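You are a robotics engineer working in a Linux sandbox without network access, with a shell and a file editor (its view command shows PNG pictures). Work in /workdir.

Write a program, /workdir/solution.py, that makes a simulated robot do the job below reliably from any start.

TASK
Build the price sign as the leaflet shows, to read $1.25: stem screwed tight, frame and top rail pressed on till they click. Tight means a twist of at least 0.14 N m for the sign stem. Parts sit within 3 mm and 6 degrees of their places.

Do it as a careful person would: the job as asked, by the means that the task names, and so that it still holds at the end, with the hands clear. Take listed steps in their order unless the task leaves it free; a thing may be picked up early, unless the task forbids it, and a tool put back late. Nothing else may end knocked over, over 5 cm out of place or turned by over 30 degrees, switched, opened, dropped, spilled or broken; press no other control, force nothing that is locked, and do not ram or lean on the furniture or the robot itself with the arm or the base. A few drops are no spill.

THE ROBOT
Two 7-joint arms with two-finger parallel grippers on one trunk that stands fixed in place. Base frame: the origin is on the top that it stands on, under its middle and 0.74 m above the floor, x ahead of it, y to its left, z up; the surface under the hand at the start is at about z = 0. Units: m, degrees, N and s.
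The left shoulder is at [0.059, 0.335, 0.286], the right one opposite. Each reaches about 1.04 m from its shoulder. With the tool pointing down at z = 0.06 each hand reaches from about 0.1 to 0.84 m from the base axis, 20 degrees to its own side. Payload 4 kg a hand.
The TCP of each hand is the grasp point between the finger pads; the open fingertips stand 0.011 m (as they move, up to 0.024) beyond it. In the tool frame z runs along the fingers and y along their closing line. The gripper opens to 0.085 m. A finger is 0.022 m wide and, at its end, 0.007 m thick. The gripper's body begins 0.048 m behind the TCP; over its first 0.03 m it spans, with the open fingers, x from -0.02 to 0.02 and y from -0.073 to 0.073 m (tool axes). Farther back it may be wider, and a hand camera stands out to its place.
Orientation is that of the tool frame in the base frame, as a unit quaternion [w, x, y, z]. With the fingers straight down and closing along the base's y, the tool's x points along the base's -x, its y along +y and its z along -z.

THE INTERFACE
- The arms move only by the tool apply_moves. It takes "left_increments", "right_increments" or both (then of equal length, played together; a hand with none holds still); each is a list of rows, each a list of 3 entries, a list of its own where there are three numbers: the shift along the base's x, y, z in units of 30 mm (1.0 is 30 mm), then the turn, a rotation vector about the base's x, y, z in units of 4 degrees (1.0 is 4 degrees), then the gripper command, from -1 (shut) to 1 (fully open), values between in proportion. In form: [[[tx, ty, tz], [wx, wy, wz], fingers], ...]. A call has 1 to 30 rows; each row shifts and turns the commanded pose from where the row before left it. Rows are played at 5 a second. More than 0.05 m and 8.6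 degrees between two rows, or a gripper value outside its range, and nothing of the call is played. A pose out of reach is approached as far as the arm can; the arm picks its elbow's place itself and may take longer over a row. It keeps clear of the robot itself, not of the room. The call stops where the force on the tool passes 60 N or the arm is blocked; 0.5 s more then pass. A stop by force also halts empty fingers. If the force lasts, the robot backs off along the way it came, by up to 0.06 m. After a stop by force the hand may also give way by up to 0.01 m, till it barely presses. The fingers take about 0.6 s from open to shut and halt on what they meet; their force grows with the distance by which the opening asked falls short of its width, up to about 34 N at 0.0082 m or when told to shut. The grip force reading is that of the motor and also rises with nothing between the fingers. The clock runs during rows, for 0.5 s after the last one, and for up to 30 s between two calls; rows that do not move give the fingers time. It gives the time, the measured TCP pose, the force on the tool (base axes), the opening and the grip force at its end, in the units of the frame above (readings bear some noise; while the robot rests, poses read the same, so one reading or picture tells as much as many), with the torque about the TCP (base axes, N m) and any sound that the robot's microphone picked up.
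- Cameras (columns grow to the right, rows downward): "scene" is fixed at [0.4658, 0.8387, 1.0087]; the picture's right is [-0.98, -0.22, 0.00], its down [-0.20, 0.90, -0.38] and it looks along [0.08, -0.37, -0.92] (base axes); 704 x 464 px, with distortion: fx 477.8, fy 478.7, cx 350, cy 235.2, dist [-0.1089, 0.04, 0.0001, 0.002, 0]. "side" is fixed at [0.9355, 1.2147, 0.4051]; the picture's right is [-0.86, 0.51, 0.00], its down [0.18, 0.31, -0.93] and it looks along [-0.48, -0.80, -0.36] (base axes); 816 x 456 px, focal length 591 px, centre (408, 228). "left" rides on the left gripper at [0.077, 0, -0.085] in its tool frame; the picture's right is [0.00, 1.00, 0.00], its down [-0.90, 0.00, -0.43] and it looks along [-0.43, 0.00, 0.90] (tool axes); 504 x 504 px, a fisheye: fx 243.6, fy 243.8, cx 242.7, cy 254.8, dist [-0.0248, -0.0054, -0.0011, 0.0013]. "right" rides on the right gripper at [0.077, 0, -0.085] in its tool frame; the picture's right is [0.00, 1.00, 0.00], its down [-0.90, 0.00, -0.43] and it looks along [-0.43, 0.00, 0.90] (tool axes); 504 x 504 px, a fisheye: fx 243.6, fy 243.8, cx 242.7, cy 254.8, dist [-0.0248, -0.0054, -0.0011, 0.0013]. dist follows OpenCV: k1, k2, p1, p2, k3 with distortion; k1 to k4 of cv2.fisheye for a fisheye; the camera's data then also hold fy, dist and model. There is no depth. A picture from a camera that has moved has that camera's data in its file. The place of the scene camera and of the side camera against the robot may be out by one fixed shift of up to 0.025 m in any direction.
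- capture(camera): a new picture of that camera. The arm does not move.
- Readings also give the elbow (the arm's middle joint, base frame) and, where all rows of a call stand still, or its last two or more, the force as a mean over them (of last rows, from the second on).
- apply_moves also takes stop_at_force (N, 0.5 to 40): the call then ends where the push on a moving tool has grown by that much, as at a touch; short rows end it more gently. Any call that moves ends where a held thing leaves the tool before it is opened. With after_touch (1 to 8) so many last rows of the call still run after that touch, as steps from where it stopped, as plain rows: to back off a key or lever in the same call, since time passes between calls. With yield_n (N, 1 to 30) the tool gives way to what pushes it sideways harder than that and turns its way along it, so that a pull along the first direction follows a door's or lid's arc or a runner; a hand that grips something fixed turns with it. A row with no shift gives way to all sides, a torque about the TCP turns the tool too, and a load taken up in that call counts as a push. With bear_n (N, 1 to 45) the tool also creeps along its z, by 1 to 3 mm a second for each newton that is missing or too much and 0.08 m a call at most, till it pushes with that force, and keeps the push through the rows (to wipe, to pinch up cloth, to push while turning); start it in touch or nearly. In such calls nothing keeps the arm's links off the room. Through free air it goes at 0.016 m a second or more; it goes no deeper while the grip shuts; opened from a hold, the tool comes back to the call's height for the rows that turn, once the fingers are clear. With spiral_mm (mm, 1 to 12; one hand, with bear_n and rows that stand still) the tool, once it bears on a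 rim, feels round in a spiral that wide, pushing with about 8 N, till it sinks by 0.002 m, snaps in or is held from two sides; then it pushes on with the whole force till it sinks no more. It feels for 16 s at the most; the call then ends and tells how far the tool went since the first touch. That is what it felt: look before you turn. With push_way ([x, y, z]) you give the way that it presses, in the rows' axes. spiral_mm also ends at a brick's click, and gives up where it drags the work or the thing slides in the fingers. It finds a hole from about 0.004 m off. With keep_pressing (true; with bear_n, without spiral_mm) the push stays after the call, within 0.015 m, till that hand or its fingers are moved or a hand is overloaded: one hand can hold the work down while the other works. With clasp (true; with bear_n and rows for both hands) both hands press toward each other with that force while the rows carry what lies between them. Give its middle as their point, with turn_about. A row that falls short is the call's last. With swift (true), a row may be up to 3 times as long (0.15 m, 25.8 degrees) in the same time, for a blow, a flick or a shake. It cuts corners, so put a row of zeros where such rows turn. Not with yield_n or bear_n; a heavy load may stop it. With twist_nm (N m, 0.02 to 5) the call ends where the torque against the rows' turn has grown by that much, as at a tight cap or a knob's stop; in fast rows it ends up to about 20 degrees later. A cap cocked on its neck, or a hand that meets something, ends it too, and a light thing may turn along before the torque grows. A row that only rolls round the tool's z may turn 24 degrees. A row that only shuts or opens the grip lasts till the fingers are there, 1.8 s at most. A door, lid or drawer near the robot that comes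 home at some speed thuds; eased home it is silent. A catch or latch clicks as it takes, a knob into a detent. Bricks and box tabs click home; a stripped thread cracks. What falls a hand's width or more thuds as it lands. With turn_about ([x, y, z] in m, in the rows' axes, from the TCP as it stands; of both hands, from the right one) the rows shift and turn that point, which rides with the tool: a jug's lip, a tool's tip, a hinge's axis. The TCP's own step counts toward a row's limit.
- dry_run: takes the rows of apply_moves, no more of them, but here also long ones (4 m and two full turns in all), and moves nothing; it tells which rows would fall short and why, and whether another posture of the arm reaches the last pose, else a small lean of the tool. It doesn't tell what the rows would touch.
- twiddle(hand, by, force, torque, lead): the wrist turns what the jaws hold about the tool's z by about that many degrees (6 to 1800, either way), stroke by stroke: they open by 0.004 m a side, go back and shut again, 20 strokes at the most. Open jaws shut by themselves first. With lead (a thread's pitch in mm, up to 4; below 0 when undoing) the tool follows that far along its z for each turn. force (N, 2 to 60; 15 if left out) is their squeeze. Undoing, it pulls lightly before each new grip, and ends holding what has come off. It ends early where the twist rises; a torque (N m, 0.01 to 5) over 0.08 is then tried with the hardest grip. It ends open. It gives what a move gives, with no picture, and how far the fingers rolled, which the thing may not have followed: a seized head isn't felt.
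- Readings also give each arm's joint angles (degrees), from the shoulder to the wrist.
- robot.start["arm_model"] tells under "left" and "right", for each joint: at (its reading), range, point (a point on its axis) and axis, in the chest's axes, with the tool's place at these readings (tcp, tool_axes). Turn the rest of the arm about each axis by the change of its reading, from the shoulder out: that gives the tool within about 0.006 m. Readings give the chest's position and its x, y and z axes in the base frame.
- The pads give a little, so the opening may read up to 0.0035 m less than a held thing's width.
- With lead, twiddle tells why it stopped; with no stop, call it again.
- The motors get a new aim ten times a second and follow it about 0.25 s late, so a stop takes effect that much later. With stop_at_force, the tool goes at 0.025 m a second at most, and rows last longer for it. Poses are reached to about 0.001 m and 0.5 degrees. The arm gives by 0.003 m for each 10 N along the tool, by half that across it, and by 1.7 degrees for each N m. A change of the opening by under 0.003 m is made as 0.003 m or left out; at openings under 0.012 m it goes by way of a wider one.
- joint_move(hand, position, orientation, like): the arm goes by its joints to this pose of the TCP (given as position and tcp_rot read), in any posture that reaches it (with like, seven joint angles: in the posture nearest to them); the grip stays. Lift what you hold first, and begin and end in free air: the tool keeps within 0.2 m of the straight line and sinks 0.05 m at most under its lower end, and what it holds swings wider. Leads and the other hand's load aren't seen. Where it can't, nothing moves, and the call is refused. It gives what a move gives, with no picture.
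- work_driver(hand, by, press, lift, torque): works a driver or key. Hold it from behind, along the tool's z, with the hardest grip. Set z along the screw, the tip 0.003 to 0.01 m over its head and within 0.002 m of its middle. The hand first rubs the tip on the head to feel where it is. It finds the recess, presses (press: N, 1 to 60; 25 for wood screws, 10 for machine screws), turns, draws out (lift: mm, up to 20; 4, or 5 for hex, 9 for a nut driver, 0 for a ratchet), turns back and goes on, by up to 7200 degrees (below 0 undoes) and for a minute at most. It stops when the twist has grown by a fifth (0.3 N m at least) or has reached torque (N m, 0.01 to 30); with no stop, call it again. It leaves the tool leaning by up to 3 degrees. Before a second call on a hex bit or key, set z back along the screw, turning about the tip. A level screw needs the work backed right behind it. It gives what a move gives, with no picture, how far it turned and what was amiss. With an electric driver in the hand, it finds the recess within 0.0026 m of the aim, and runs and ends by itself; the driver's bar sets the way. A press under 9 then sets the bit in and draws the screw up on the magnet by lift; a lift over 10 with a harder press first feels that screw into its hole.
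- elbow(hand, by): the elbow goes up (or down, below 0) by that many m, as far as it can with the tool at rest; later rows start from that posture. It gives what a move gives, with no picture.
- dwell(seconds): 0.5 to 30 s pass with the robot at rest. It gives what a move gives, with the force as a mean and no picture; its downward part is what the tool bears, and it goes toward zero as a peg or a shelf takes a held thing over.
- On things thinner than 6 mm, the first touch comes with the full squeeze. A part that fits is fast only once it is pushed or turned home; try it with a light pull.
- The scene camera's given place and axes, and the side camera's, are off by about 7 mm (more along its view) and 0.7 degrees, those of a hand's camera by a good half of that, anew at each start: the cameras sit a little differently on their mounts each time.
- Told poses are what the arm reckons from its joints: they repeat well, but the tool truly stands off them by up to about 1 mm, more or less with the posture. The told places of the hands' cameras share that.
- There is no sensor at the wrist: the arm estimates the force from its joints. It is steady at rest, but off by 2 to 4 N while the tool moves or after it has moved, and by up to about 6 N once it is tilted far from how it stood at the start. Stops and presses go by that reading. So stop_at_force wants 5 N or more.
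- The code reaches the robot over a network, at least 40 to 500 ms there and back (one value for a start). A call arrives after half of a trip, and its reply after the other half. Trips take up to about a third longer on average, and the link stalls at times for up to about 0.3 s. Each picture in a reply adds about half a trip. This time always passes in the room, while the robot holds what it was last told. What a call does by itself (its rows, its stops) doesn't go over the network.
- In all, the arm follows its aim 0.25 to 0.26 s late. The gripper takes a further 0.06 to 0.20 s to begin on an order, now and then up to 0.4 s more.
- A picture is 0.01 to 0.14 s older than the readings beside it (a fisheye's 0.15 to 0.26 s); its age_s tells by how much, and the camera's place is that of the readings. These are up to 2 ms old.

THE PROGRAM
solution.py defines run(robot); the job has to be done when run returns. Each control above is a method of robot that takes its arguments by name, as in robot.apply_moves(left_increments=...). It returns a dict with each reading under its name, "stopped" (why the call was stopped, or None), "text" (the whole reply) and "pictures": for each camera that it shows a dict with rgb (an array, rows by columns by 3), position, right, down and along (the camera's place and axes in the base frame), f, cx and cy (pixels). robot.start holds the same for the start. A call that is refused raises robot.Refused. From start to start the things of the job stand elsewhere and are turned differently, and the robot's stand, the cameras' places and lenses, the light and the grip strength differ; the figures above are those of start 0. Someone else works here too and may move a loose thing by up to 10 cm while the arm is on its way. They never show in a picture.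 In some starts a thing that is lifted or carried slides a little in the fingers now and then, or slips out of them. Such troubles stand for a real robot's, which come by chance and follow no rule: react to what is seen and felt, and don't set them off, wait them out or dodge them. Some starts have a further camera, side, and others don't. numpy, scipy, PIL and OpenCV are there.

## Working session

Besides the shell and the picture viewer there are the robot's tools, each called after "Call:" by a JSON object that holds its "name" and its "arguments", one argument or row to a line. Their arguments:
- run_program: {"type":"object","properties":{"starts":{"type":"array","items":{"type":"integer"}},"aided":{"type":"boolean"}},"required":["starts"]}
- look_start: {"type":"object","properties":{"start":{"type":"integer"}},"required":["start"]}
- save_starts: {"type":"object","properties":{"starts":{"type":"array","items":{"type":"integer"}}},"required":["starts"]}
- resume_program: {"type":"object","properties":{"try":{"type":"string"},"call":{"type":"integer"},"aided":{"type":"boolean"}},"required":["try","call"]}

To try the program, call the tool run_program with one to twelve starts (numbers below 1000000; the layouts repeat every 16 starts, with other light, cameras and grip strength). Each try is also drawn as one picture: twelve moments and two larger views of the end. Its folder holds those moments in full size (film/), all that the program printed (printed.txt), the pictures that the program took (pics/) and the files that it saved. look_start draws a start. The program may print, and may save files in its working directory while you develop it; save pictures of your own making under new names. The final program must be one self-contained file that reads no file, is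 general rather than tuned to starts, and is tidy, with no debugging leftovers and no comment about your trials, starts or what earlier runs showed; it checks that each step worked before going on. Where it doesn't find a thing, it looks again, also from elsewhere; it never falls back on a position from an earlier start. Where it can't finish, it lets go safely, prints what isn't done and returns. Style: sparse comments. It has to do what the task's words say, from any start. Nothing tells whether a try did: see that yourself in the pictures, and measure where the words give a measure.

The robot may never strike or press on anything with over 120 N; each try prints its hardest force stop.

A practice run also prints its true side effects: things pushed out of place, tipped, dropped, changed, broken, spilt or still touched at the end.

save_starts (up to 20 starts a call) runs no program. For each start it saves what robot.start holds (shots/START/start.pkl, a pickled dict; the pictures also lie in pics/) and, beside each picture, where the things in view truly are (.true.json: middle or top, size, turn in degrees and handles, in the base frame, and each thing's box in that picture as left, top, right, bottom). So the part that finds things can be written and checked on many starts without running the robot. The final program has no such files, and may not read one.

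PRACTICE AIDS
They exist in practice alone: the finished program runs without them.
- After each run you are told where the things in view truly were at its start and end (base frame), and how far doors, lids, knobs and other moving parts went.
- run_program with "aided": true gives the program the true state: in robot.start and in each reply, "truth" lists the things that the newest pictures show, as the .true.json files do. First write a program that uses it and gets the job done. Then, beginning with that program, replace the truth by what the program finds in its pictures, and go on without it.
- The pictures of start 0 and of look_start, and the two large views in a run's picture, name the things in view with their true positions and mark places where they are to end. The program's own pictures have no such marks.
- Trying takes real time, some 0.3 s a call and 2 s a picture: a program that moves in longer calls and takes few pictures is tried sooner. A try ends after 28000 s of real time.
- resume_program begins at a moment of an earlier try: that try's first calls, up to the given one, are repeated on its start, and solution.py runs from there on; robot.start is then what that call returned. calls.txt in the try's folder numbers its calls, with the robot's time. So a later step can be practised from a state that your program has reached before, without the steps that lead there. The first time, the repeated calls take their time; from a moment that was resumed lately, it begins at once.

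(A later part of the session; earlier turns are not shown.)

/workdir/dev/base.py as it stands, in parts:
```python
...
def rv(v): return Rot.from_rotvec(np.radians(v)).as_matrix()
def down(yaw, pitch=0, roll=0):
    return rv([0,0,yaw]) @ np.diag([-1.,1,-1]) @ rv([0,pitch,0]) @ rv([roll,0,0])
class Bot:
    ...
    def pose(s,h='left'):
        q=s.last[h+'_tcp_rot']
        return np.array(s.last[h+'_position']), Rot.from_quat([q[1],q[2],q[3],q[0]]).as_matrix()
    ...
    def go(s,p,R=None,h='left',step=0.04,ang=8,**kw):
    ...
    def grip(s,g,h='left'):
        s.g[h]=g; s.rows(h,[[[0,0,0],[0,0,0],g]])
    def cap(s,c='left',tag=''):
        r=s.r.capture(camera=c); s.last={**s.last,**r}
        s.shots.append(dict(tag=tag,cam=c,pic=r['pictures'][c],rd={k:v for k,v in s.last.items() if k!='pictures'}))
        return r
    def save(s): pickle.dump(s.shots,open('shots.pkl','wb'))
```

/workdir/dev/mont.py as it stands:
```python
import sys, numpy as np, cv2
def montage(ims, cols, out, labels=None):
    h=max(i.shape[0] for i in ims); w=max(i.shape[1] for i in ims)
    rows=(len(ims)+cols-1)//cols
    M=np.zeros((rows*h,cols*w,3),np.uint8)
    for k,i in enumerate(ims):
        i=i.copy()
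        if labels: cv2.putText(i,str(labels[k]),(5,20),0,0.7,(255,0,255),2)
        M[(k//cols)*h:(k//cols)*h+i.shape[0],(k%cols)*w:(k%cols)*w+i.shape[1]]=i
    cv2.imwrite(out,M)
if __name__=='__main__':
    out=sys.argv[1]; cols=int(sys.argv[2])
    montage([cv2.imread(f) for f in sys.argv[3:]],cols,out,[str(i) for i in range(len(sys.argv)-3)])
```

Call:
{"name": "run_program", "arguments": {
  "starts": [0],
  "aided": true
}}

```text
start 0: the program ran to its end; ended at 26 s after 16 calls; force stops 0; side effects: none; picture: runs/002_start0/film.png
truly, at the start (base frame, m): sign foot middle [0.603, 0.432, 0.016], turned 150.0 degrees; sale flash middle [0.745, 0.639, 0.044], turned -129.0 degrees; dollar tile middle [0.444, 0.249, 0.038], turned -137.0 degrees; numeral one tile middle [0.544, 0.247, 0.038], turned -137.0 degrees; numeral two tile middle [0.492, 0.198, 0.038], turned -137.0 degrees; numeral five tile middle [0.449, 0.349, 0.038], turned -137.0 degrees; sign stem middle [0.471, 0.576, 0.012], turned 78.0 degrees; sign frame middle [0.778, 0.56, 0.059], turned -129.0 degrees; top rail middle [0.633, 0.716, 0.008], turned -96.0 degrees; numeral nine tile middle [0.396, 0.3, 0.038], turned -137.0 degrees; numeral block middle [0.47, 0.273, 0.01], turned -137.0 degrees; numeral seven tile middle [0.497, 0.298, 0.038], turned -137.0 degrees; orange t-shirt middle [0.089, 0.135, 0.035], its own corners (two of the hem, then the upper outer ends) [[0.007, 0.193, 0.002], [0.052, 0.114, 0.001], [0.088, 0.036, 0.001], [0.12, 0.222, 0.001]], the middle of its top edge [0.185, 0.094, 0.01], 22% lying open
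truly, at the end (base frame, m): sign foot middle [0.603, 0.432, 0.016], turned 150.0 degrees; sale flash middle [0.745, 0.639, 0.044], turned -129.0 degrees; dollar tile middle [0.444, 0.249, 0.038], turned -137.0 degrees; numeral one tile middle [0.544, 0.247, 0.038], turned -137.0 degrees; numeral two tile middle [0.492, 0.198, 0.038], turned -137.0 degrees; numeral five tile middle [0.449, 0.349, 0.038], turned -137.0 degrees; sign stem middle [0.471, 0.576, 0.012], turned 78.0 degrees; sign frame middle [0.778, 0.56, 0.059], turned -129.0 degrees; top rail middle [0.633, 0.716, 0.008], turned -96.0 degrees; leaflet middle [0.821, 0.353, 0.133], turned -133.0 degrees; numeral seven tile middle [0.497, 0.298, 0.038], turned -137.0 degrees; numeral block middle [0.47, 0.273, 0.01], turned -137.0 degrees; numeral nine tile middle [0.396, 0.3, 0.038], turned -137.0 degrees; orange t-shirt middle [0.089, 0.135, 0.035], its own corners (two of the hem, then the upper outer ends) [[0.007, 0.193, 0.002], [0.052, 0.114, 0.001], [0.088, 0.036, 0.001], [0.12, 0.222, 0.001]], the middle of its top edge [0.185, 0.094, 0.01], 22% lying open; fitting block middle [0.747, 0.586, 0.01], turned -129.0 degrees
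[0.0, 0.016]}, {"name": "numeral nine tile", "centre": [0.396, 0.3, 0.038], "size": [0.04, 0.004, 0.066], "yaw": -137.0, "tilt": 0, "foot_top_z": [0.005, 0.071]}, {"name": "numeral block", "centre": [0.47, 0.273, 0.01], "size": [0.13, 0.17, 0.019], "yaw": -137.0, "tilt": 0, "foot_top_z": [0.0, 0.019]}, {"name": "numeral seven tile", "centre": [0.497, 0.298, 0.038], "size": [0.04, 0.004, 0.066], "yaw": -137.0, "tilt": 0, "foot_top_z": [0.005, 0.071]}, {"name": "orange t-shirt", "centre": [0.089, 0.135, 0.035], "corners": [[-0.012, 0.164, 0.003], [0.078, 0.027, 0.009], [0.19, 0.098, 0.003], [0.124, 0.239, 0.01]], "top_z": 0.12, "own_corners": [[0.007, 0.193, 0.002], [0.052, 0.114, 0.001], [0.088, 0.036, 0.001], [0.12, 0.222, 0.001]], "lies_open": 0.22, "neck": [0.185, 0.094, 0.01]}]
go [0.45 0.5  0.3 ] err [-0.1  0.1  0. ] 0.4 [-19.5, 16.8, 5.9, 87.8, -1.8, 75.7, -54.2] []
t: 3.4
left_position: [0.4499, 0.5001, 0.3]
left_tcp_rot: [0.001, 0.768, 0.641, -0.002]
left_force: [-1.5, -0.8, -1.2]
left_moment: [-0.08, -0.23, -0.11]
left_width: 0.0852
left_grasp_force: 0.0
left_joint angles: [-19.5, 16.8, 5.9, 87.8, -1.8, 75.7, -54.2]
left_elbow: [0.173, 0.3761, 0.6881]
right_position: [0.3736, 0.0452, 0.2683]
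right_tcp_rot: [0.0, 0.0, 1.0, 0.0]
right_force: [0.0, 0.0, 0.0]
right_moment: [0.0, 0.0, 0.0]
right_width: 0.0852
right_grasp_force: 0.2
right_joint angles: [51.0, 26.2, 1.6, 79.5, -0.7, 74.3, 130.6]
right_elbow: [0.181, -0.1891, 0.6631]
left joints allow a turn about the tool's z of: [290.0, -130.0]
chest position: [0.0, 0.0, 0.2858]
chest axes: [[1.0, 0.0, 0.0], [0.0, 1.0, 0.0], [0.0, 0.0, 1.0]]
taken
dict_keys(['stopped', 'text', 'taken', 'truth', 'pictures'])
go [0.6094 0.4384 0.111 ] err [ 0.7 -0.6  0.4] 0.31 [-12.7, 44.2, -2.5, 77.8, 1.9, 57.8, -35.4] []
go [0.678 0.66  0.25 ] err [ -6.3 -17.9 -10.6] 7.16 [-26.7, 67.9, 16.9, 2.2, -16.4, 110.0, -106.3] []
go [0.771  0.5657 0.184 ] err [-91.7  69.2  48.9] 6.65 [-26.0, 68.7, 17.7, 1.5, -17.4, 109.7, -107.7] []
go [0.7572 0.5768 0.1812] err [-0.3 -0.8  0.6] 0.06 [-25.2, 62.9, 9.0, 27.9, -26.8, 82.2, -110.3] []
go [0.7982 0.5437 0.1815] err [-33.9  26.6  -0.4] 33.22 [-23.5, 73.3, 14.2, 2.3, -25.8, 98.1, -119.3] []
go [0.7837 0.567  0.204 ] err [-20.9   3.3 -22.6] 87.19 [-23.6, 73.6, 14.1, 1.5, -25.7, 98.8, -115.8] []
go [0.55 0.45 0.25] err [-0.4 -0.3  0.9] 0.44 [-0.5, 29.3, 21.9, 79.5, -11.0, 72.9, -117.8] []
go [0.6405 0.2901 0.245 ] err [ 0.8 -0.4 -0.4] 0.75 [3.4, 28.3, 12.9, 86.6, -30.2, 52.2, -117.7] []
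```

```bash
cd /workdir && ls runs/002_start0 runs/002_start0/pics; cat runs/002_start0/calls.txt | head -20; python3 dev/mont.py dev/m.png 3 $(ls runs/002_start0/pics/*left.png | tail -7 | head -3)  $(ls runs/002_start0/pics/*left.png | tail -3)
```

```text
runs/002_start0:
calls.txt
film
film.png
pics
printed.txt
shots.pkl
solution.py

runs/002_start0/pics:
000_left.json
000_left.png
000_right.json
000_right.png
000_scene.json
000_scene.png
000_side.json
000_side.png
002_left.json
002_left.png
005_left.json
005_left.png
009_left.json
009_left.png
011_left.json
011_left.png
013_left.json
013_left.png
016_left.json
016_left.png
020_left.json
020_left.png
1 3.4 s apply_moves
2 3.8 s capture
3 6.5 s apply_moves
4 6.9 s capture
5 10.9 s apply_moves
6 13.0 s apply_moves
7 13.5 s capture
8 15.2 s apply_moves
9 15.6 s capture
10 17.5 s apply_moves
11 17.9 s capture
12 19.8 s apply_moves
13 20.3 s capture
14 23.3 s apply_moves
15 25.2 s apply_moves
16 25.6 s capture
```

View /workdir/dev/m.png

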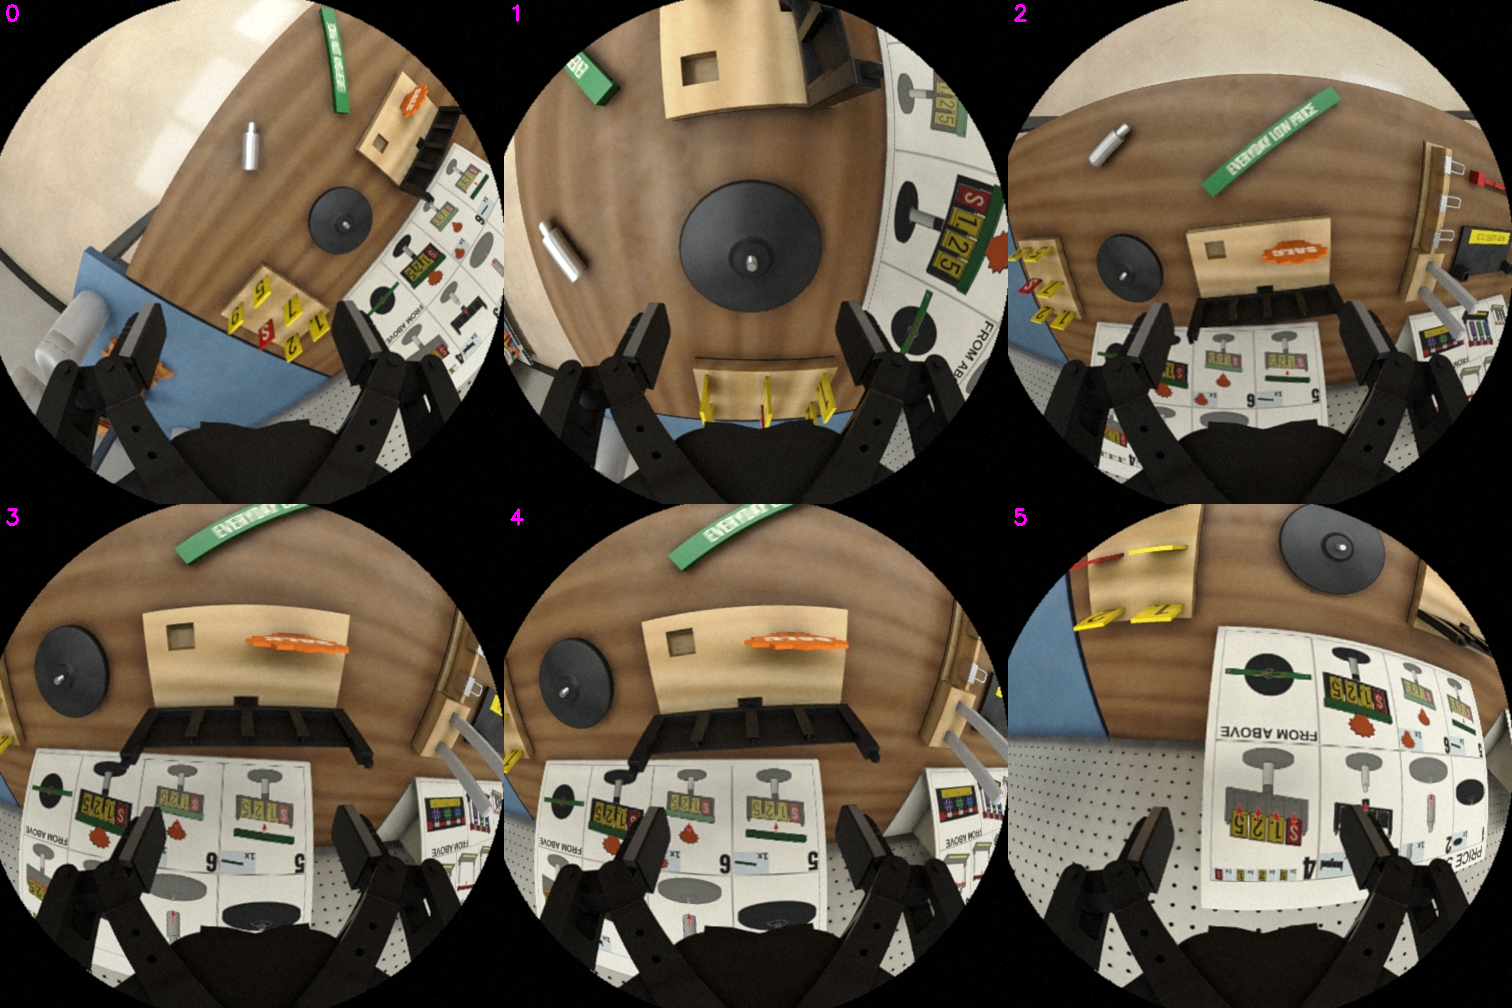

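```bash
cd /workdir && cat >> dev/base.py <<'EOF'
SH={'left':np.array([0.059,0.335,0.286]),'right':np.array([0.064,-0.333,0.286])}
def unit(v): v=np.asarray(v,float); return v/np.linalg.norm(v)
def ang(a,b,ax): return np.degrees(np.arctan2(np.cross(a,b)@ax,a@b))
def posture(p,R,h='left'):
    W=np.array(p)-0.3097*R[:,2]; d=W-SH[h]; L=np.linalg.norm(d); u=d/L
    l1,l2=0.4208,0.3143
    if L>0.728 or L<0.25: return None
    a=(l1*l1-l2*l2+L*L)/(2*L); up=unit(np.array([0,0,1.])-u*u[2])
    E=SH[h]+a*u+np.sqrt(l1*l1-a*a)*up; f=unit(W-E)
    a4=unit(np.cross(E-SH[h],f)); a6=unit(np.cross(f,R[:,2]))
    return dict(L=L,j5=ang(a4,a6,f),j6=np.degrees(np.arccos(f@R[:,2])),j7=ang(a6,-R[:,1],R[:,2]),W=W,E=E)
CP=np.array([0.077,0,-0.085]); CA=unit([-0.4325,0,0.9017])
def campose(target,az,el,dist,h='left',minz=0.1,cur=None):
    """tool poses with the camera at (az, el, dist) from the target"""
    o=np.array([np.cos(np.radians(az))*np.cos(np.radians(el)),np.sin(np.radians(az))*np.cos(np.radians(el)),np.sin(np.radians(el))])
    c=np.array(target)+o*dist; best=None
    for yaw in range(-330,10,10):
        for pitch in range(-70,71,10):
            for roll in range(-60,61,10):
                R=down(yaw,pitch,roll); off=np.degrees(np.arccos(np.clip(-(R@CA)@o,-1,1)))
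                if off>30: continue
                loc=R.T@(-o)
                p=c-R@CP; q=posture(p,R,h)
                if q is None or q['j6']>108 or q['j6']<20 or abs(q['j7'])>140 or abs(q['j5'])>100: continue
                pts=[p+R@np.array([0,s*0.05,0.012]) for s in(-1,1)]+[p+R@np.array([0,s*0.075,-0.06]) for s in(-1,1)]+[q['W']-[0,0,0.06]]
                if min(x[2] for x in pts)<minz: continue
                if max((x-[0.70,0.30,0])@[0.707,-0.707]-x[2]*0.6+0.08 for x in pts+[c])>0: continue
                cost=off+0.1*abs(q['j7'])+0.1*abs(q['j5'])+0.2*np.degrees(np.arccos(-R[2,2]))
                if best is None or cost<best[0]: best=(cost,p,R,q)
    return best
EOF
cat > dev/e1.py <<'EOF'
def run(robot):
    b=Bot(robot)
    T={t['name']:t for t in robot.start['truth']}
    b.go([0.45,0.5,0.3],down(-135))
    def look(target,az,el,dist,minz,tag=''):
        r=campose(target,az,el,dist,minz=minz)
        if r is None: print('none',tag,az,el); return
        p0,R0=b.pose()
        b.go(p0+[-0.06,0,0.06]); b.go(r[1]+[-0.06,0,0.06],r[2])
        b.go(r[1],r[2],stop_at_force=20); print({k:np.round(v,2) for k,v in r[3].items() if k[0] in 'jL'}); b.cap(tag=tag)
    c=np.array(T['sign frame']['centre']); y=T['sign frame']['yaw']
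    ex=rv([0,0,y])[:,0]
    look(c+[0,0,0.0],y-90,20,0.15,0.11,'frame')
    look(c+[0,0,0.0]+ex*0.05,y-90,20,0.12,0.11,'frame')
    look(c+[0,0,0.0],y-90,50,0.13,0.13,'frame')
    look(c+[0,0,0.02],y,88,0.13,0.125,'frame')
    look(c+[0,0,0.02]+ex*0.07,y,88,0.11,0.125,'frame')
    look(c+[0,0,0.02]+ex*0.07,y,30,0.10,0.125,'frame')
    look(c+[0,0,0.02],y+90,65,0.15,0.125,'frame')
    f=T['sign foot']['centre']
    look(f,100,15,0.09,0.04,'foot')
    look(f,100,45,0.09,0.04,'foot')
    c=np.array(T['top rail']['centre']); y=T['top rail']['yaw']
    b.save()
EOF
cat dev/base.py dev/e1.py > solution.py
```

```text
(no output)
```

Call:
{"name": "run_program", "arguments": {
  "starts": [7],
  "aided": true
}}

```text
start 7: the program crashed; ended at 4 s after 1 calls; force stops 0; side effects: none; picture: runs/003_start7/film.png
truly, at the start (base frame, m): sign foot middle [0.478, 0.561, 0.016], turned -74.0 degrees; sale flash middle [0.685, 0.57, 0.044], turned -123.0 degrees; dollar tile middle [0.394, 0.327, 0.038], turned -159.0 degrees; numeral one tile middle [0.486, 0.287, 0.038], turned -159.0 degrees; numeral two tile middle [0.419, 0.261, 0.038], turned -159.0 degrees; numeral five tile middle [0.436, 0.418, 0.038], turned -159.0 degrees; sign stem middle [0.627, 0.365, 0.012], turned 147.0 degrees; sign frame middle [0.727, 0.496, 0.059], turned -123.0 degrees; top rail middle [0.671, 0.729, 0.008], turned -165.0 degrees; numeral nine tile middle [0.369, 0.392, 0.038], turned -159.0 degrees; numeral seven tile middle [0.461, 0.352, 0.038], turned -159.0 degrees; numeral block middle [0.428, 0.34, 0.01], turned -159.0 degrees; fitting block middle [0.693, 0.517, 0.01], turned -123.0 degrees; orange t-shirt middle [0.089, 0.135, 0.035], its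 own corners (two of the hem, then the upper outer ends) [[0.007, 0.193, 0.002], [0.052, 0.114, 0.001], [0.088, 0.036, 0.001], [0.12, 0.222, 0.001]], the middle of its top edge [0.185, 0.094, 0.01], 22% lying open
truly, at the end (base frame, m): sign foot middle [0.478, 0.561, 0.016], turned -74.0 degrees; sale flash middle [0.685, 0.57, 0.044], turned -123.0 degrees; dollar tile middle [0.394, 0.327, 0.038], turned -159.0 degrees; numeral one tile middle [0.486, 0.287, 0.038], turned -159.0 degrees; numeral two tile middle [0.419, 0.261, 0.038], turned -159.0 degrees; numeral five tile middle [0.436, 0.418, 0.038], turned -159.0 degrees; sign stem middle [0.627, 0.365, 0.012], turned 147.0 degrees; sign frame middle [0.727, 0.496, 0.059], turned -123.0 degrees; top rail middle [0.671, 0.729, 0.008], turned -165.0 degrees; numeral nine tile middle [0.369, 0.392, 0.038], turned -159.0 degrees; numeral seven tile middle [0.461, 0.352, 0.038], turned -159.0 degrees; numeral block middle [0.428, 0.34, 0.01], turned -159.0 degrees; fitting block middle [0.693, 0.517, 0.01], turned -123.0 degrees; orange t-shirt middle [0.089, 0.135, 0.035], its own corners (two of the hem, then the upper outer ends) [[0.007, 0.193, 0.002], [0.052, 0.114, 0.001], [0.088, 0.036, 0.001], [0.12, 0.222, 0.001]], the middle of its top edge [0.185, 0.094, 0.01], 22% lying open; leaflet middle [0.743, 0.253, 0.133], turned -135.0 degrees
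go [0.45 0.5  0.3 ] err [ 0.7 -0.2  1. ] 0.21 [-31.7, 17.3, -11.0, 87.3, 3.4, 75.7, -24.8] []
Traceback (most recent call last):
  File "solution.py", line 74, in run
    look(c+[0,0,0.0],y-90,20,0.15,0.11,'frame')
    ~~~~^^^^^^^^^^^^^^^^^^^^^^^^^^^^^^^^^^^^^^^
  File "solution.py", line 67, in look
    r=campose(target,az,el,dist,minz=minz)
  File "solution.py", line 58, in campose
    if max((x-[0.70,0.30,0])@[0.707,-0.707]-x[2]*0.6+0.08 for x in pts+[c])>0: continue
       ~~~^^^^^^^^^^^^^^^^^^^^^^^^^^^^^^^^^^^^^^^^^^^^^^^^^^^^^^^^^^^^^^^^^
  File "solution.py", line 58, in <genexpr>
    if max((x-[0.70,0.30,0])@[0.707,-0.707]-x[2]*0.6+0.08 for x in pts+[c])>0: continue
           ~~~~~~~~~~~~~~~~~^~~~~~~~~~~~~~~
ValueError: matmul: Input operand 1 has a mismatch in its core dimension 0, with gufunc signature (n?,k),(k,m?)->(n?,m?) (size 2 is different from 3)
```

```bash
cd /workdir && sed -i 's/(x-\[0.70,0.30,0\])@\[0.707,-0.707\]-x\[2\]\*0.6+0.08/(x-[0.675,0.32,0])@[0.707,-0.707,0]-x[2]*0.6+0.04/' dev/base.py && cat dev/base.py dev/e1.py > solution.py
```

```text
(no output)
```

Call:
{"name": "run_program", "arguments": {
  "starts": [7],
  "aided": true
}}

```text
start 7: the program ran to its end; ended at 66 s after 29 calls; force stops 0; side effects: none; picture: runs/004_start7/film.png
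truly, at the start (base frame, m): sign foot middle [0.478, 0.561, 0.016], turned -74.0 degrees; sale flash middle [0.685, 0.57, 0.044], turned -123.0 degrees; dollar tile middle [0.394, 0.327, 0.038], turned -159.0 degrees; numeral one tile middle [0.486, 0.287, 0.038], turned -159.0 degrees; numeral two tile middle [0.419, 0.261, 0.038], turned -159.0 degrees; numeral five tile middle [0.436, 0.418, 0.038], turned -159.0 degrees; sign stem middle [0.627, 0.365, 0.012], turned 147.0 degrees; sign frame middle [0.727, 0.496, 0.059], turned -123.0 degrees; top rail middle [0.671, 0.729, 0.008], turned -165.0 degrees; numeral nine tile middle [0.369, 0.392, 0.038], turned -159.0 degrees; numeral seven tile middle [0.461, 0.352, 0.038], turned -159.0 degrees; numeral block middle [0.428, 0.34, 0.01], turned -159.0 degrees; fitting block middle [0.693, 0.517, 0.01], turned -123.0 degrees; orange t-shirt middle [0.089, 0.135, 0.035], its own corners (two of the hem, then the upper outer ends) [[0.007, 0.193, 0.002], [0.052, 0.114, 0.001], [0.088, 0.036, 0.001], [0.12, 0.222, 0.001]], the middle of its top edge [0.185, 0.094, 0.01], 22% lying open
truly, at the end (base frame, m): sign foot middle [0.478, 0.561, 0.016], turned -74.0 degrees; sale flash middle [0.685, 0.57, 0.044], turned -123.0 degrees; dollar tile middle [0.394, 0.327, 0.038], turned -159.0 degrees; numeral one tile middle [0.486, 0.287, 0.038], turned -159.0 degrees; numeral two tile middle [0.419, 0.261, 0.038], turned -159.0 degrees; numeral five tile middle [0.436, 0.418, 0.038], turned -159.0 degrees; sign stem middle [0.627, 0.365, 0.012], turned 147.0 degrees; sign frame middle [0.727, 0.496, 0.059], turned -123.0 degrees; top rail middle [0.671, 0.729, 0.008], turned -165.0 degrees; numeral seven tile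 middle [0.461, 0.352, 0.038], turned -159.0 degrees; numeral nine tile middle [0.369, 0.392, 0.038], turned -159.0 degrees; numeral block middle [0.428, 0.34, 0.01], turned -159.0 degrees; fitting block middle [0.693, 0.517, 0.01], turned -123.0 degrees; orange t-shirt middle [0.089, 0.135, 0.035], its own corners (two of the hem, then the upper outer ends) [[0.007, 0.193, 0.002], [0.052, 0.114, 0.001], [0.088, 0.036, 0.001], [0.12, 0.222, 0.001]], the middle of its top edge [0.185, 0.094, 0.01], 22% lying open; leaflet middle [0.743, 0.253, 0.133], turned -135.0 degrees
1957] err [-0.5 -0.6  0.3] 0.2 [-51.1, 42.4, -13.8, 102.0, -80.8, 47.0, -38.2] []
go [0.6423 0.4594 0.1842] err [ 0.4  0.6 -0.8] 0.31 [-47.7, 41.9, -15.9, 107.3, -87.0, 43.1, -37.8] []
go [0.7023 0.4594 0.1242] err [ 0.6 -0.9  1. ] 0.31 [-42.8, 52.8, -15.9, 97.8, -90.4, 40.3, -34.6] []
{'L': np.float64(0.49), 'j5': np.float64(-97.24), 'j6': np.float64(50.54), 'j7': np.float64(-35.25)}
go [0.6429 0.4585 0.1852] err [-0.8  0.1 -0.6] 0.19 [-48.3, 42.0, -16.7, 107.5, -87.1, 43.0, -37.1] []
go [0.684  0.4685 0.203 ] err [ 1.   0.4 -0.4] 0.35 [-25.8, 40.9, 6.9, 80.8, -53.1, 56.8, -79.6] []
go [0.744  0.4685 0.143 ] err [-0.1  0.   0.3] 0.27 [-23.4, 51.3, 6.5, 71.1, -54.3, 54.0, -81.0] []
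{'L': np.float64(0.6), 'j5': np.float64(-49.29), 'j6': np.float64(50.86), 'j7': np.float64(-83.73)}
none frame -123.0 88
none frame -123.0 88
go [0.6839 0.4685 0.2033] err [-0.2  0.1  0.2] 0.11 [-25.5, 40.5, 7.0, 81.2, -52.9, 56.3, -79.6] []
go [0.639  0.4639 0.1933] err [ 1.2 -0.9 -0.8] 0.31 [40.5, 45.6, 51.2, 101.6, -153.0, -24.7, -89.6] []
go [0.699  0.4639 0.1333] err [ 0.2 -0.5  0.4] 0.47 [32.4, 54.9, 43.3, 90.3, -151.9, -26.5, -93.3] []
{'L': np.float64(0.53), 'j5': np.float64(72.53), 'j6': np.float64(48.28), 'j7': np.float64(57.01)}
go [0.6392 0.4634 0.1937] err [-1.1  0.2  0.1] 0.25 [38.7, 44.0, 47.9, 101.6, -147.6, -26.2, -93.3] []
go [0.6417 0.5068 0.2046] err [ 1.4  0.2 -0.9] 0.43 [-16.1, 53.5, -8.3, 42.3, -166.8, -92.6, -139.8] []
go [0.7017 0.5068 0.1446] err [-0.7 -0.3  0.3] 0.19 [-15.4, 68.5, -19.2, 21.5, -156.1, -98.8, -141.1] []
{'L': np.float64(0.72), 'j5': np.float64(6.73), 'j6': np.float64(98.48), 'j7': np.float64(42.43)}
go [0.641  0.5065 0.2049] err [-0.4  0.1  0. ] 0.26 [-20.6, 53.6, -21.5, 44.0, -157.0, -92.5, -144.5] []
go [0.4177 0.5356 0.1241] err [137.5 -16.4  49.5] 81.44 [-33.1, 61.9, -20.9, 39.2, -176.2, -108.2, -174.8] []
go [0.4777 0.5356 0.0641] err [ 76.9 -15.2 108.1] 81.68 [-33.2, 61.9, -20.8, 39.3, -176.1, -108.1, -174.5] []
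{'L': np.float64(0.59), 'j5': np.float64(-41.55), 'j6': np.float64(89.73), 'j7': np.float64(-24.13)}
go [0.4946 0.5204 0.2322] err [-0.2 -0.3 -0.2] 0.64 [-39.6, 50.9, -25.2, 53.2, -175.4, -106.5, -175.2] []
go [0.4267 0.5118 0.124 ] err [ 67.5   9.2 108.2] 82.64 [-39.6, 51.0, -25.1, 52.9, -175.4, -106.7, -175.1] []
go [0.4867 0.5118 0.064 ] err [  7.1  10.2 166.6] 82.63 [-39.7, 51.1, -25.1, 53.1, -175.3, -106.6, -175.0] []
{'L': np.float64(0.54), 'j5': np.float64(-34.87), 'j6': np.float64(69.66), 'j7': np.float64(-35.57)}
```

```bash
cd /workdir && cat > dev/view.py <<'EOF'
import numpy as np, cv2, pickle
from scipy.spatial.transform import Rotation as Rot
def rv(v): return Rot.from_rotvec(np.radians(v)).as_matrix()
def proj(pic,P):
    P=np.asarray(P,float); Rm=np.array([pic['right'],pic['down'],pic['along']])
    q=(P-pic['position'])@Rm.T
    if pic.get('model')=='fisheye':
        r=np.hypot(q[...,0],q[...,1])+1e-12; th=np.arctan2(r,q[...,2]); k=pic['dist']; t2=th*th
        d=th*(1+t2*(k[0]+t2*(k[1]+t2*(k[2]+t2*k[3]))))
        x=q[...,0]/r*d; y=q[...,1]/r*d
    else:
        x=q[...,0]/q[...,2]; y=q[...,1]/q[...,2]
        if 'dist' in pic:
            k1,k2,p1,p2,k3=pic['dist']; r2=x*x+y*y; c=1+r2*(k1+r2*(k2+r2*k3))
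            x,y=x*c+2*p1*x*y+p2*(r2+2*x*x),y*c+p1*(r2+2*y*y)+2*p2*x*y
    return np.stack([pic['f']*x+pic['cx'],pic.get('fy',pic['f'])*y+pic['cy']],-1)
def gam(im,g): return (255*(im/255.)**g).astype(np.uint8)
def zoom(pic,target,fov,size=(700,500),g=1.,up=(0,0,1)):
    a=np.array(target)-pic['position']; a/=np.linalg.norm(a); r=np.cross(a,up); r/=np.linalg.norm(r); d=np.cross(a,r)
    f=size[0]/2/np.tan(np.radians(fov/2)); u,v=np.meshgrid(np.arange(size[0])-size[0]/2,np.arange(size[1])-size[1]/2)
    P=pic['position']+a+u[...,None]/f*r+v[...,None]/f*d
    m=proj(pic,P).astype(np.float32)
    return gam(cv2.remap(pic['rgb'],m[...,0],m[...,1],cv2.INTER_CUBIC),g)[...,::-1].copy()
def ortho(pic,o,ex,ey,xr,yr,s=5,g=1.,grid=10):
    xs=np.arange(xr[0],xr[1],1/s); ys=np.arange(yr[1],yr[0],-1/s); u,v=np.meshgrid(xs,ys)
    P=np.array(o)+u[...,None]*1e-3*np.array(ex)+v[...,None]*1e-3*np.array(ey)
    m=proj(pic,P).astype(np.float32)
    im=gam(cv2.remap(pic['rgb'],m[...,0],m[...,1],cv2.INTER_CUBIC),g)[...,::-1].copy()
    if grid:
        for x in range(int(np.ceil(xr[0]/grid))*grid,int(xr[1]),grid):
            for y in range(int(np.ceil(yr[0]/grid))*grid,int(yr[1]),grid):
                cv2.circle(im,(int((x-xr[0])*s),int((yr[1]-y)*s)),1,(255,255,0),-1)
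            cv2.putText(im,str(x),(int((x-xr[0])*s)-8,im.shape[0]-3),0,0.35,(255,0,255),1)
        for y in range(int(np.ceil(yr[0]/grid))*grid,int(yr[1]),grid):
            cv2.putText(im,str(y),(0,int((yr[1]-y)*s)+4),0,0.35,(255,0,255),1)
    return im
EOF
python3 -c "
import sys; sys.path.insert(0,'dev')
from view import *; from mont import montage
S=pickle.load(open('runs/004_start7/shots.pkl','rb'))
c=np.array([0.727,0.496,0.059])
montage([zoom(s['pic'],c,85,g=0.5) for s in S[:5]],2,'dev/m.png',range(9))
"
```

```text
(no output)
```

View /workdir/dev/m.png

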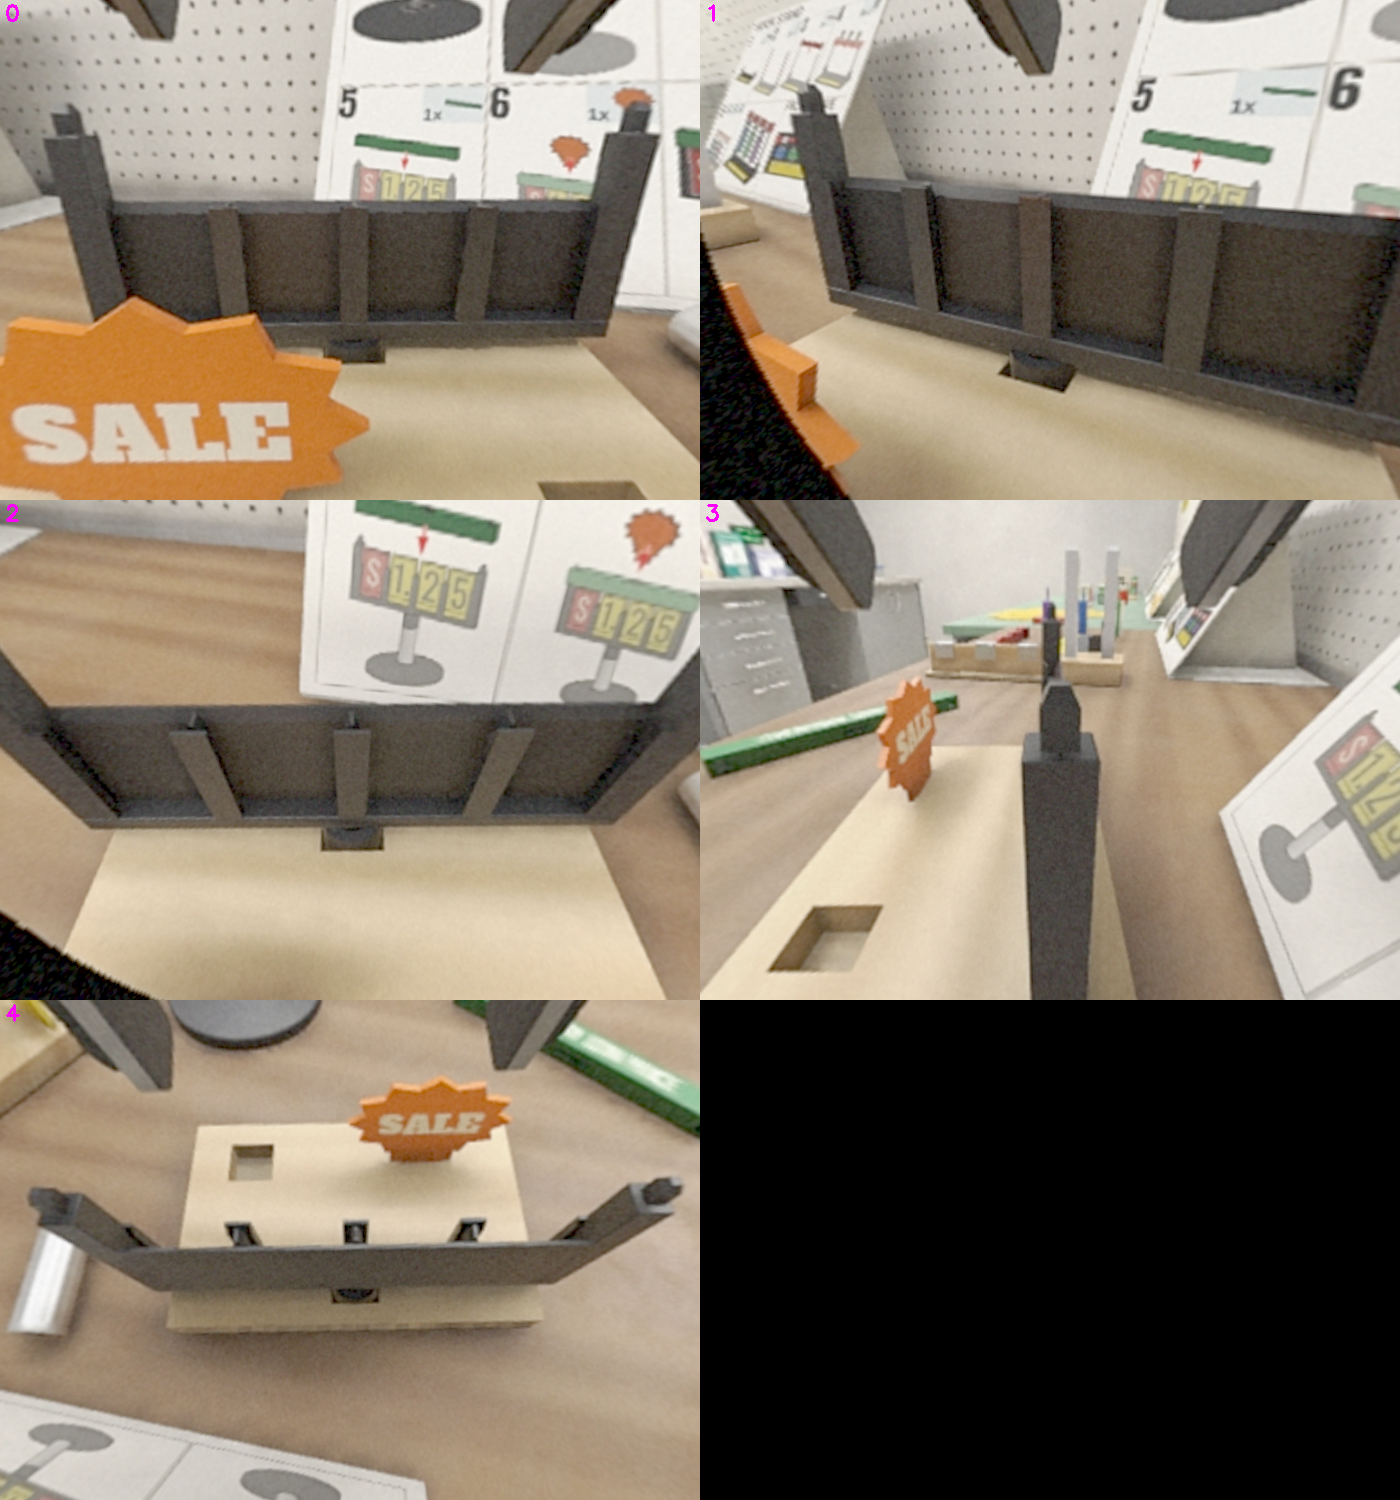

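```bash
cd /workdir && cat >> dev/base.py <<'EOF'
def path(p0,R0,p1,R1,h,step=0.04,dang=7):
    z0,z1=R0[:,2],R1[:,2]; ax=np.cross(z0,z1); s=np.linalg.norm(ax)
    sw=ax/s*np.degrees(np.arctan2(s,z0@z1)) if s>1e-9 else np.zeros(3)
    tw=ang((rv(sw)@R0)[:,0],R1[:,0],z1); best=None
    for t in (tw,tw-360*np.sign(tw)):
        n=int(max(1,np.ceil(np.linalg.norm(p1-p0)/step),np.ceil(np.hypot(np.linalg.norm(sw),t)/dang)))
        P=[(p0+(p1-p0)*k/n,rv(sw*k/n)@R0@rv([0,0,t*k/n])) for k in range(n+1)]
        q=[posture(p,R,h) for p,R in P]; j=[x['j7'] for x in q if x]
        c=np.abs(np.unwrap(j,period=360)).max() if j else 0
        c=max(c,170)+abs(t)*1e-3
        if best is None or c<best[0]: best=(c,P)
    return best[1]
def go(s,p,R=None,h='left',step=0.04,quiet=False,**kw):
    p0,R0=s.pose(h); p=np.array(p,float)
    if R is None: R=R0
    P=path(p0,R0,p,R,h,step)
    rows=[[list((b[0]-a[0])/0.03),list(np.degrees(Rot.from_matrix(b[1]@a[1].T).as_rotvec())/4),s.g[h]] for a,b in zip(P,P[1:])]
    for i in range(0,len(rows),30): s.rows(h,rows[i:i+30],**kw)
    p1,R1=s.pose(h); q=posture(p,R,h)
    if not quiet: print('go',h[0],np.round(p,4),'err',np.round((p1-p)*1000,1),round(np.degrees(Rot.from_matrix(R1@R.T).magnitude()),2),s.last[h+'_joint angles'],q and [round(q[k]) for k in('j5','j6','j7')],s.last[h+'_force'])
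Bot.go=go
def width(s,w,h='left'):
    s.grip(float(np.clip(w/0.085*2-1,-1,1)),h); print('grip',w,s.last[h+'_width'],s.last[h+'_grasp_force'],s.last[h+'_force'])
Bot.width=width
def frame_zx(z,x):
    z=unit(z); x=unit(np.array(x)-z*(z@x)); return np.c_[x,np.cross(z,x),z]
def sph(az,el): az,el=np.radians([az,el]); return np.array([np.cos(az)*np.cos(el),np.sin(az)*np.cos(el),np.sin(el)])
EOF
cat > dev/e2.py <<'EOF'
def run(robot):
    b=Bot(robot)
    T={t['name']:t for t in robot.start['truth']}
    b.go([0.45,0.5,0.25],down(-135))
    for k in range(3):
        b.rows('left',[[[0,0,0],[0,0,0],1]]); print(b.last['left_position'],b.last['left_tcp_rot'],b.last['left_force'])
    for d in (0.3,0.3,0.3,0.3,-0.3,-0.3,1,1,-1,-1):
        b.rows('left',[[[d/30,0,0],[0,0,0],1]]); print(d,b.last['left_position'],b.last['left_tcp_rot'],b.last['left_force'],b.last['t'])
    b.go([0.45,0.5,0.25],down(-135));b.go([0.45,0.5,0.25],down(-135))
    Rr=frame_zx(sph(70,-55),sph(70,35)); pr=np.array([0.30,0.13,0.22])
    b.go(pr,Rr,'right')
    cam=pr+Rr@CP; print('cam',cam)
    show=cam+sph(70,-35)*0.10
    c=np.array(T['sign stem']['centre']); y=T['sign stem']['yaw']
    R=down(y-90-180)
    b.go(c+[0,0,0.08],R); b.cap(tag='stem'); b.go(c+[0,0,0.03],R); b.cap(tag='stem')
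    b.save()
EOF
cat dev/base.py dev/e2.py > solution.py
```

```text
(no output)
```

Call:
{"name": "run_program", "arguments": {
  "starts": [0],
  "aided": true
}}

```text
start 0: the program ran to its end; ended at 31 s after 21 calls; force stops 0; side effects: none; picture: runs/005_start0/film.png
truly, at the start (base frame, m): sign foot middle [0.603, 0.432, 0.016], turned 150.0 degrees; sale flash middle [0.745, 0.639, 0.044], turned -129.0 degrees; dollar tile middle [0.444, 0.249, 0.038], turned -137.0 degrees; numeral one tile middle [0.544, 0.247, 0.038], turned -137.0 degrees; numeral two tile middle [0.492, 0.198, 0.038], turned -137.0 degrees; numeral five tile middle [0.449, 0.349, 0.038], turned -137.0 degrees; sign stem middle [0.471, 0.576, 0.012], turned 78.0 degrees; sign frame middle [0.778, 0.56, 0.059], turned -129.0 degrees; top rail middle [0.633, 0.716, 0.008], turned -96.0 degrees; numeral nine tile middle [0.396, 0.3, 0.038], turned -137.0 degrees; numeral block middle [0.47, 0.273, 0.01], turned -137.0 degrees; numeral seven tile middle [0.497, 0.298, 0.038], turned -137.0 degrees; orange t-shirt middle [0.089, 0.135, 0.035], its own corners (two of the hem, then the upper outer ends) [[0.007, 0.193, 0.002], [0.052, 0.114, 0.001], [0.088, 0.036, 0.001], [0.12, 0.222, 0.001]], the middle of its top edge [0.185, 0.094, 0.01], 22% lying open
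truly, at the end (base frame, m): sign foot middle [0.603, 0.432, 0.016], turned 150.0 degrees; sale flash middle [0.745, 0.639, 0.044], turned -129.0 degrees; dollar tile middle [0.444, 0.249, 0.038], turned -137.0 degrees; numeral one tile middle [0.544, 0.247, 0.038], turned -137.0 degrees; numeral two tile middle [0.492, 0.198, 0.038], turned -137.0 degrees; numeral five tile middle [0.449, 0.349, 0.038], turned -137.0 degrees; sign stem middle [0.471, 0.576, 0.012], turned 78.0 degrees; sign frame middle [0.778, 0.56, 0.059], turned -129.0 degrees; top rail middle [0.633, 0.716, 0.008], turned -96.0 degrees; numeral nine tile middle [0.396, 0.3, 0.038], turned -137.0 degrees; numeral seven tile middle [0.497, 0.298, 0.038], turned -137.0 degrees; fitting block middle [0.747, 0.586, 0.01], turned -129.0 degrees; orange t-shirt middle [0.089, 0.135, 0.035], its own corners (two of the hem, then the upper outer ends) [[0.007, 0.193, 0.002], [0.052, 0.114, 0.001], [0.088, 0.036, 0.001], [0.12, 0.222, 0.001]], the middle of its top edge [0.185, 0.094, 0.01], 22% lying open; numeral block middle [0.47, 0.273, 0.01], turned -137.0 degrees; leaflet middle [0.821, 0.353, 0.133], turned -133.0 degrees
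go l [0.45 0.5  0.25] err [-0.4 -1.1 -0.2] 0.34 [-23.0, 18.8, 0.7, 94.6, 0.1, 66.5, -21.2] [0, 67, -22] [-0.4, -0.6, -1.0]
[0.4492, 0.499, 0.2501] [-0.002, 0.924, 0.383, 0.001] [-0.3, -0.7, -1.0]
[0.4492, 0.499, 0.2501] [-0.002, 0.924, 0.383, 0.001] [-0.3, -0.6, -1.0]
[0.4492, 0.499, 0.2501] [-0.002, 0.924, 0.383, 0.001] [-0.3, -0.6, -1.0]
0.3 [0.4492, 0.499, 0.2501] [-0.002, 0.924, 0.383, 0.001] [-0.3, -0.6, -1.0] 9.2
0.3 [0.4505, 0.4993, 0.2502] [-0.002, 0.924, 0.383, 0.001] [-0.7, -0.3, -1.6] 10.3
0.3 [0.4504, 0.4993, 0.2502] [-0.002, 0.924, 0.383, 0.001] [-0.7, -0.3, -1.6] 11.4
0.3 [0.4504, 0.4993, 0.2501] [-0.002, 0.924, 0.383, 0.001] [-0.8, -0.3, -1.6] 12.5
-0.3 [0.4504, 0.4993, 0.2501] [-0.002, 0.924, 0.383, 0.001] [-0.7, -0.3, -1.6] 13.6
-0.3 [0.4504, 0.4993, 0.2501] [-0.002, 0.924, 0.383, 0.001] [-0.7, -0.3, -1.6] 14.7
1 [0.4513, 0.4996, 0.25] [-0.002, 0.924, 0.383, 0.001] [-1.1, -1.1, -1.5] 15.8
1 [0.4523, 0.5001, 0.25] [-0.002, 0.924, 0.383, 0.001] [-1.2, -1.5, -1.3] 16.8
-1 [0.4513, 0.4997, 0.2496] [-0.002, 0.924, 0.383, 0.001] [-0.5, -1.4, -0.5] 17.9
-1 [0.4501, 0.4995, 0.2497] [-0.002, 0.924, 0.383, 0.001] [-0.6, -1.1, -0.5] 19.2
go l [0.45 0.5  0.25] err [0.2 0.6 0.1] 0.26 [-23.4, 19.0, 0.7, 94.3, -0.5, 66.7, -20.7] [0, 67, -22] [0.2, -1.3, -0.4]
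go l [0.45 0.5  0.25] err [-0.8 -0.9 -0.2] 0.23 [-23.3, 18.8, 0.7, 94.6, -0.5, 66.6, -20.8] [0, 67, -22] [0.5, -1.5, -0.3]
go r [0.3  0.13 0.22] err [0.  0.2 0.2] 0.22 [65.3, 15.9, 8.3, 117.7, -37.1, 15.0, 45.2] [27, 13, -35] [0.8, -1.5, 3.0]
cam [0.30489797 0.14345707 0.33379331]
go l [0.471 0.576 0.092] err [ 0.5  0.4 -0.6] 0.31 [-37.7, 37.9, -10.5, 96.9, 9.3, 46.0, 35.2] [0, 45, 42] [-0.6, -1.4, 0.0]
go l [0.471 0.576 0.042] err [-0.2 -0.4  0.1] 0.35 [-36.9, 42.7, -9.2, 99.3, 10.3, 38.6, 34.1] [0, 38, 42] [-0.2, -2.9, 0.6]
```

```bash
cd /workdir && cat > dev/e2.py <<'EOF'
def run(robot):
    b=Bot(robot)
    T={t['name']:t for t in robot.start['truth']}
    b.go([0.45,0.5,0.25],down(-135))
    Rr=frame_zx(sph(45,-60),sph(45,30)); pr=np.array([0.33,0.10,0.20])
    Rr=frame_zx(sph(110,-40),sph(110,50)); pr=np.array([0.36,0.16,0.17])
    b.go(pr,Rr,'right')
    cam=pr+Rr@CP; print('cam',cam)
    def show(pt,R,tag,d=0.12):
        b.go(cam+sph(100,-38)*d-R@pt,R); b.cap('right',tag)
    c=np.array(T['sign stem']['centre']); y=T['sign stem']['yaw']
    R=down(y-90-180)
    b.go(c+[0,0,0.08],R); b.width(0.05); b.go(c+[0,0,0.005],R); b.cap(tag='stem'); b.width(0.0)
    b.go(c+[0,0,0.2],R); b.cap(tag='stem held')
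    for yaw in (-90,-135,-180,-225,-270):
        show(np.zeros(3),down(yaw),'stem',0.17)
    b.go(c+[0,0,0.2],R); b.go(c+[0,0,0.005],R); b.width(0.05); b.go(c+[0,0,0.1],R)
    b.width(0.085)
    f=T['sign foot']['centre']
    b.go([0.5,0.5,0.15],down(-90))
    for az,el in((135,15),(135,45)):
        r=campose(f,az,el,0.09,minz=0.04); b.go(r[1]+[0,0,0.05],r[2]); b.go(r[1],r[2]); b.cap(tag='foot'); b.go(r[1]+[0,0,0.05],r[2])
    b.go([0.55,0.55,0.2],down(-135))
    c=np.array(T['top rail']['centre']); y=T['top rail']['yaw']
    R=down(y)
    b.go(c+[0,0,0.12],R); b.cap(tag='rail'); b.width(0.05); b.go(c+[0,0,0.007],R); b.width(0.0);  b.go(c+[0,0,0.15],R); b.cap(tag='rail held')
    for yaw in (-180,-5):
        b.go([0.42,0.42,0.2],down(yaw)); b.go([0.40,0.36,0.19],down(yaw)); b.cap('right','rail'); b.go([0.42,0.42,0.2],down(yaw))
    b.save()
EOF
cat dev/base.py dev/e2.py > solution.py
```

```text
(no output)
```

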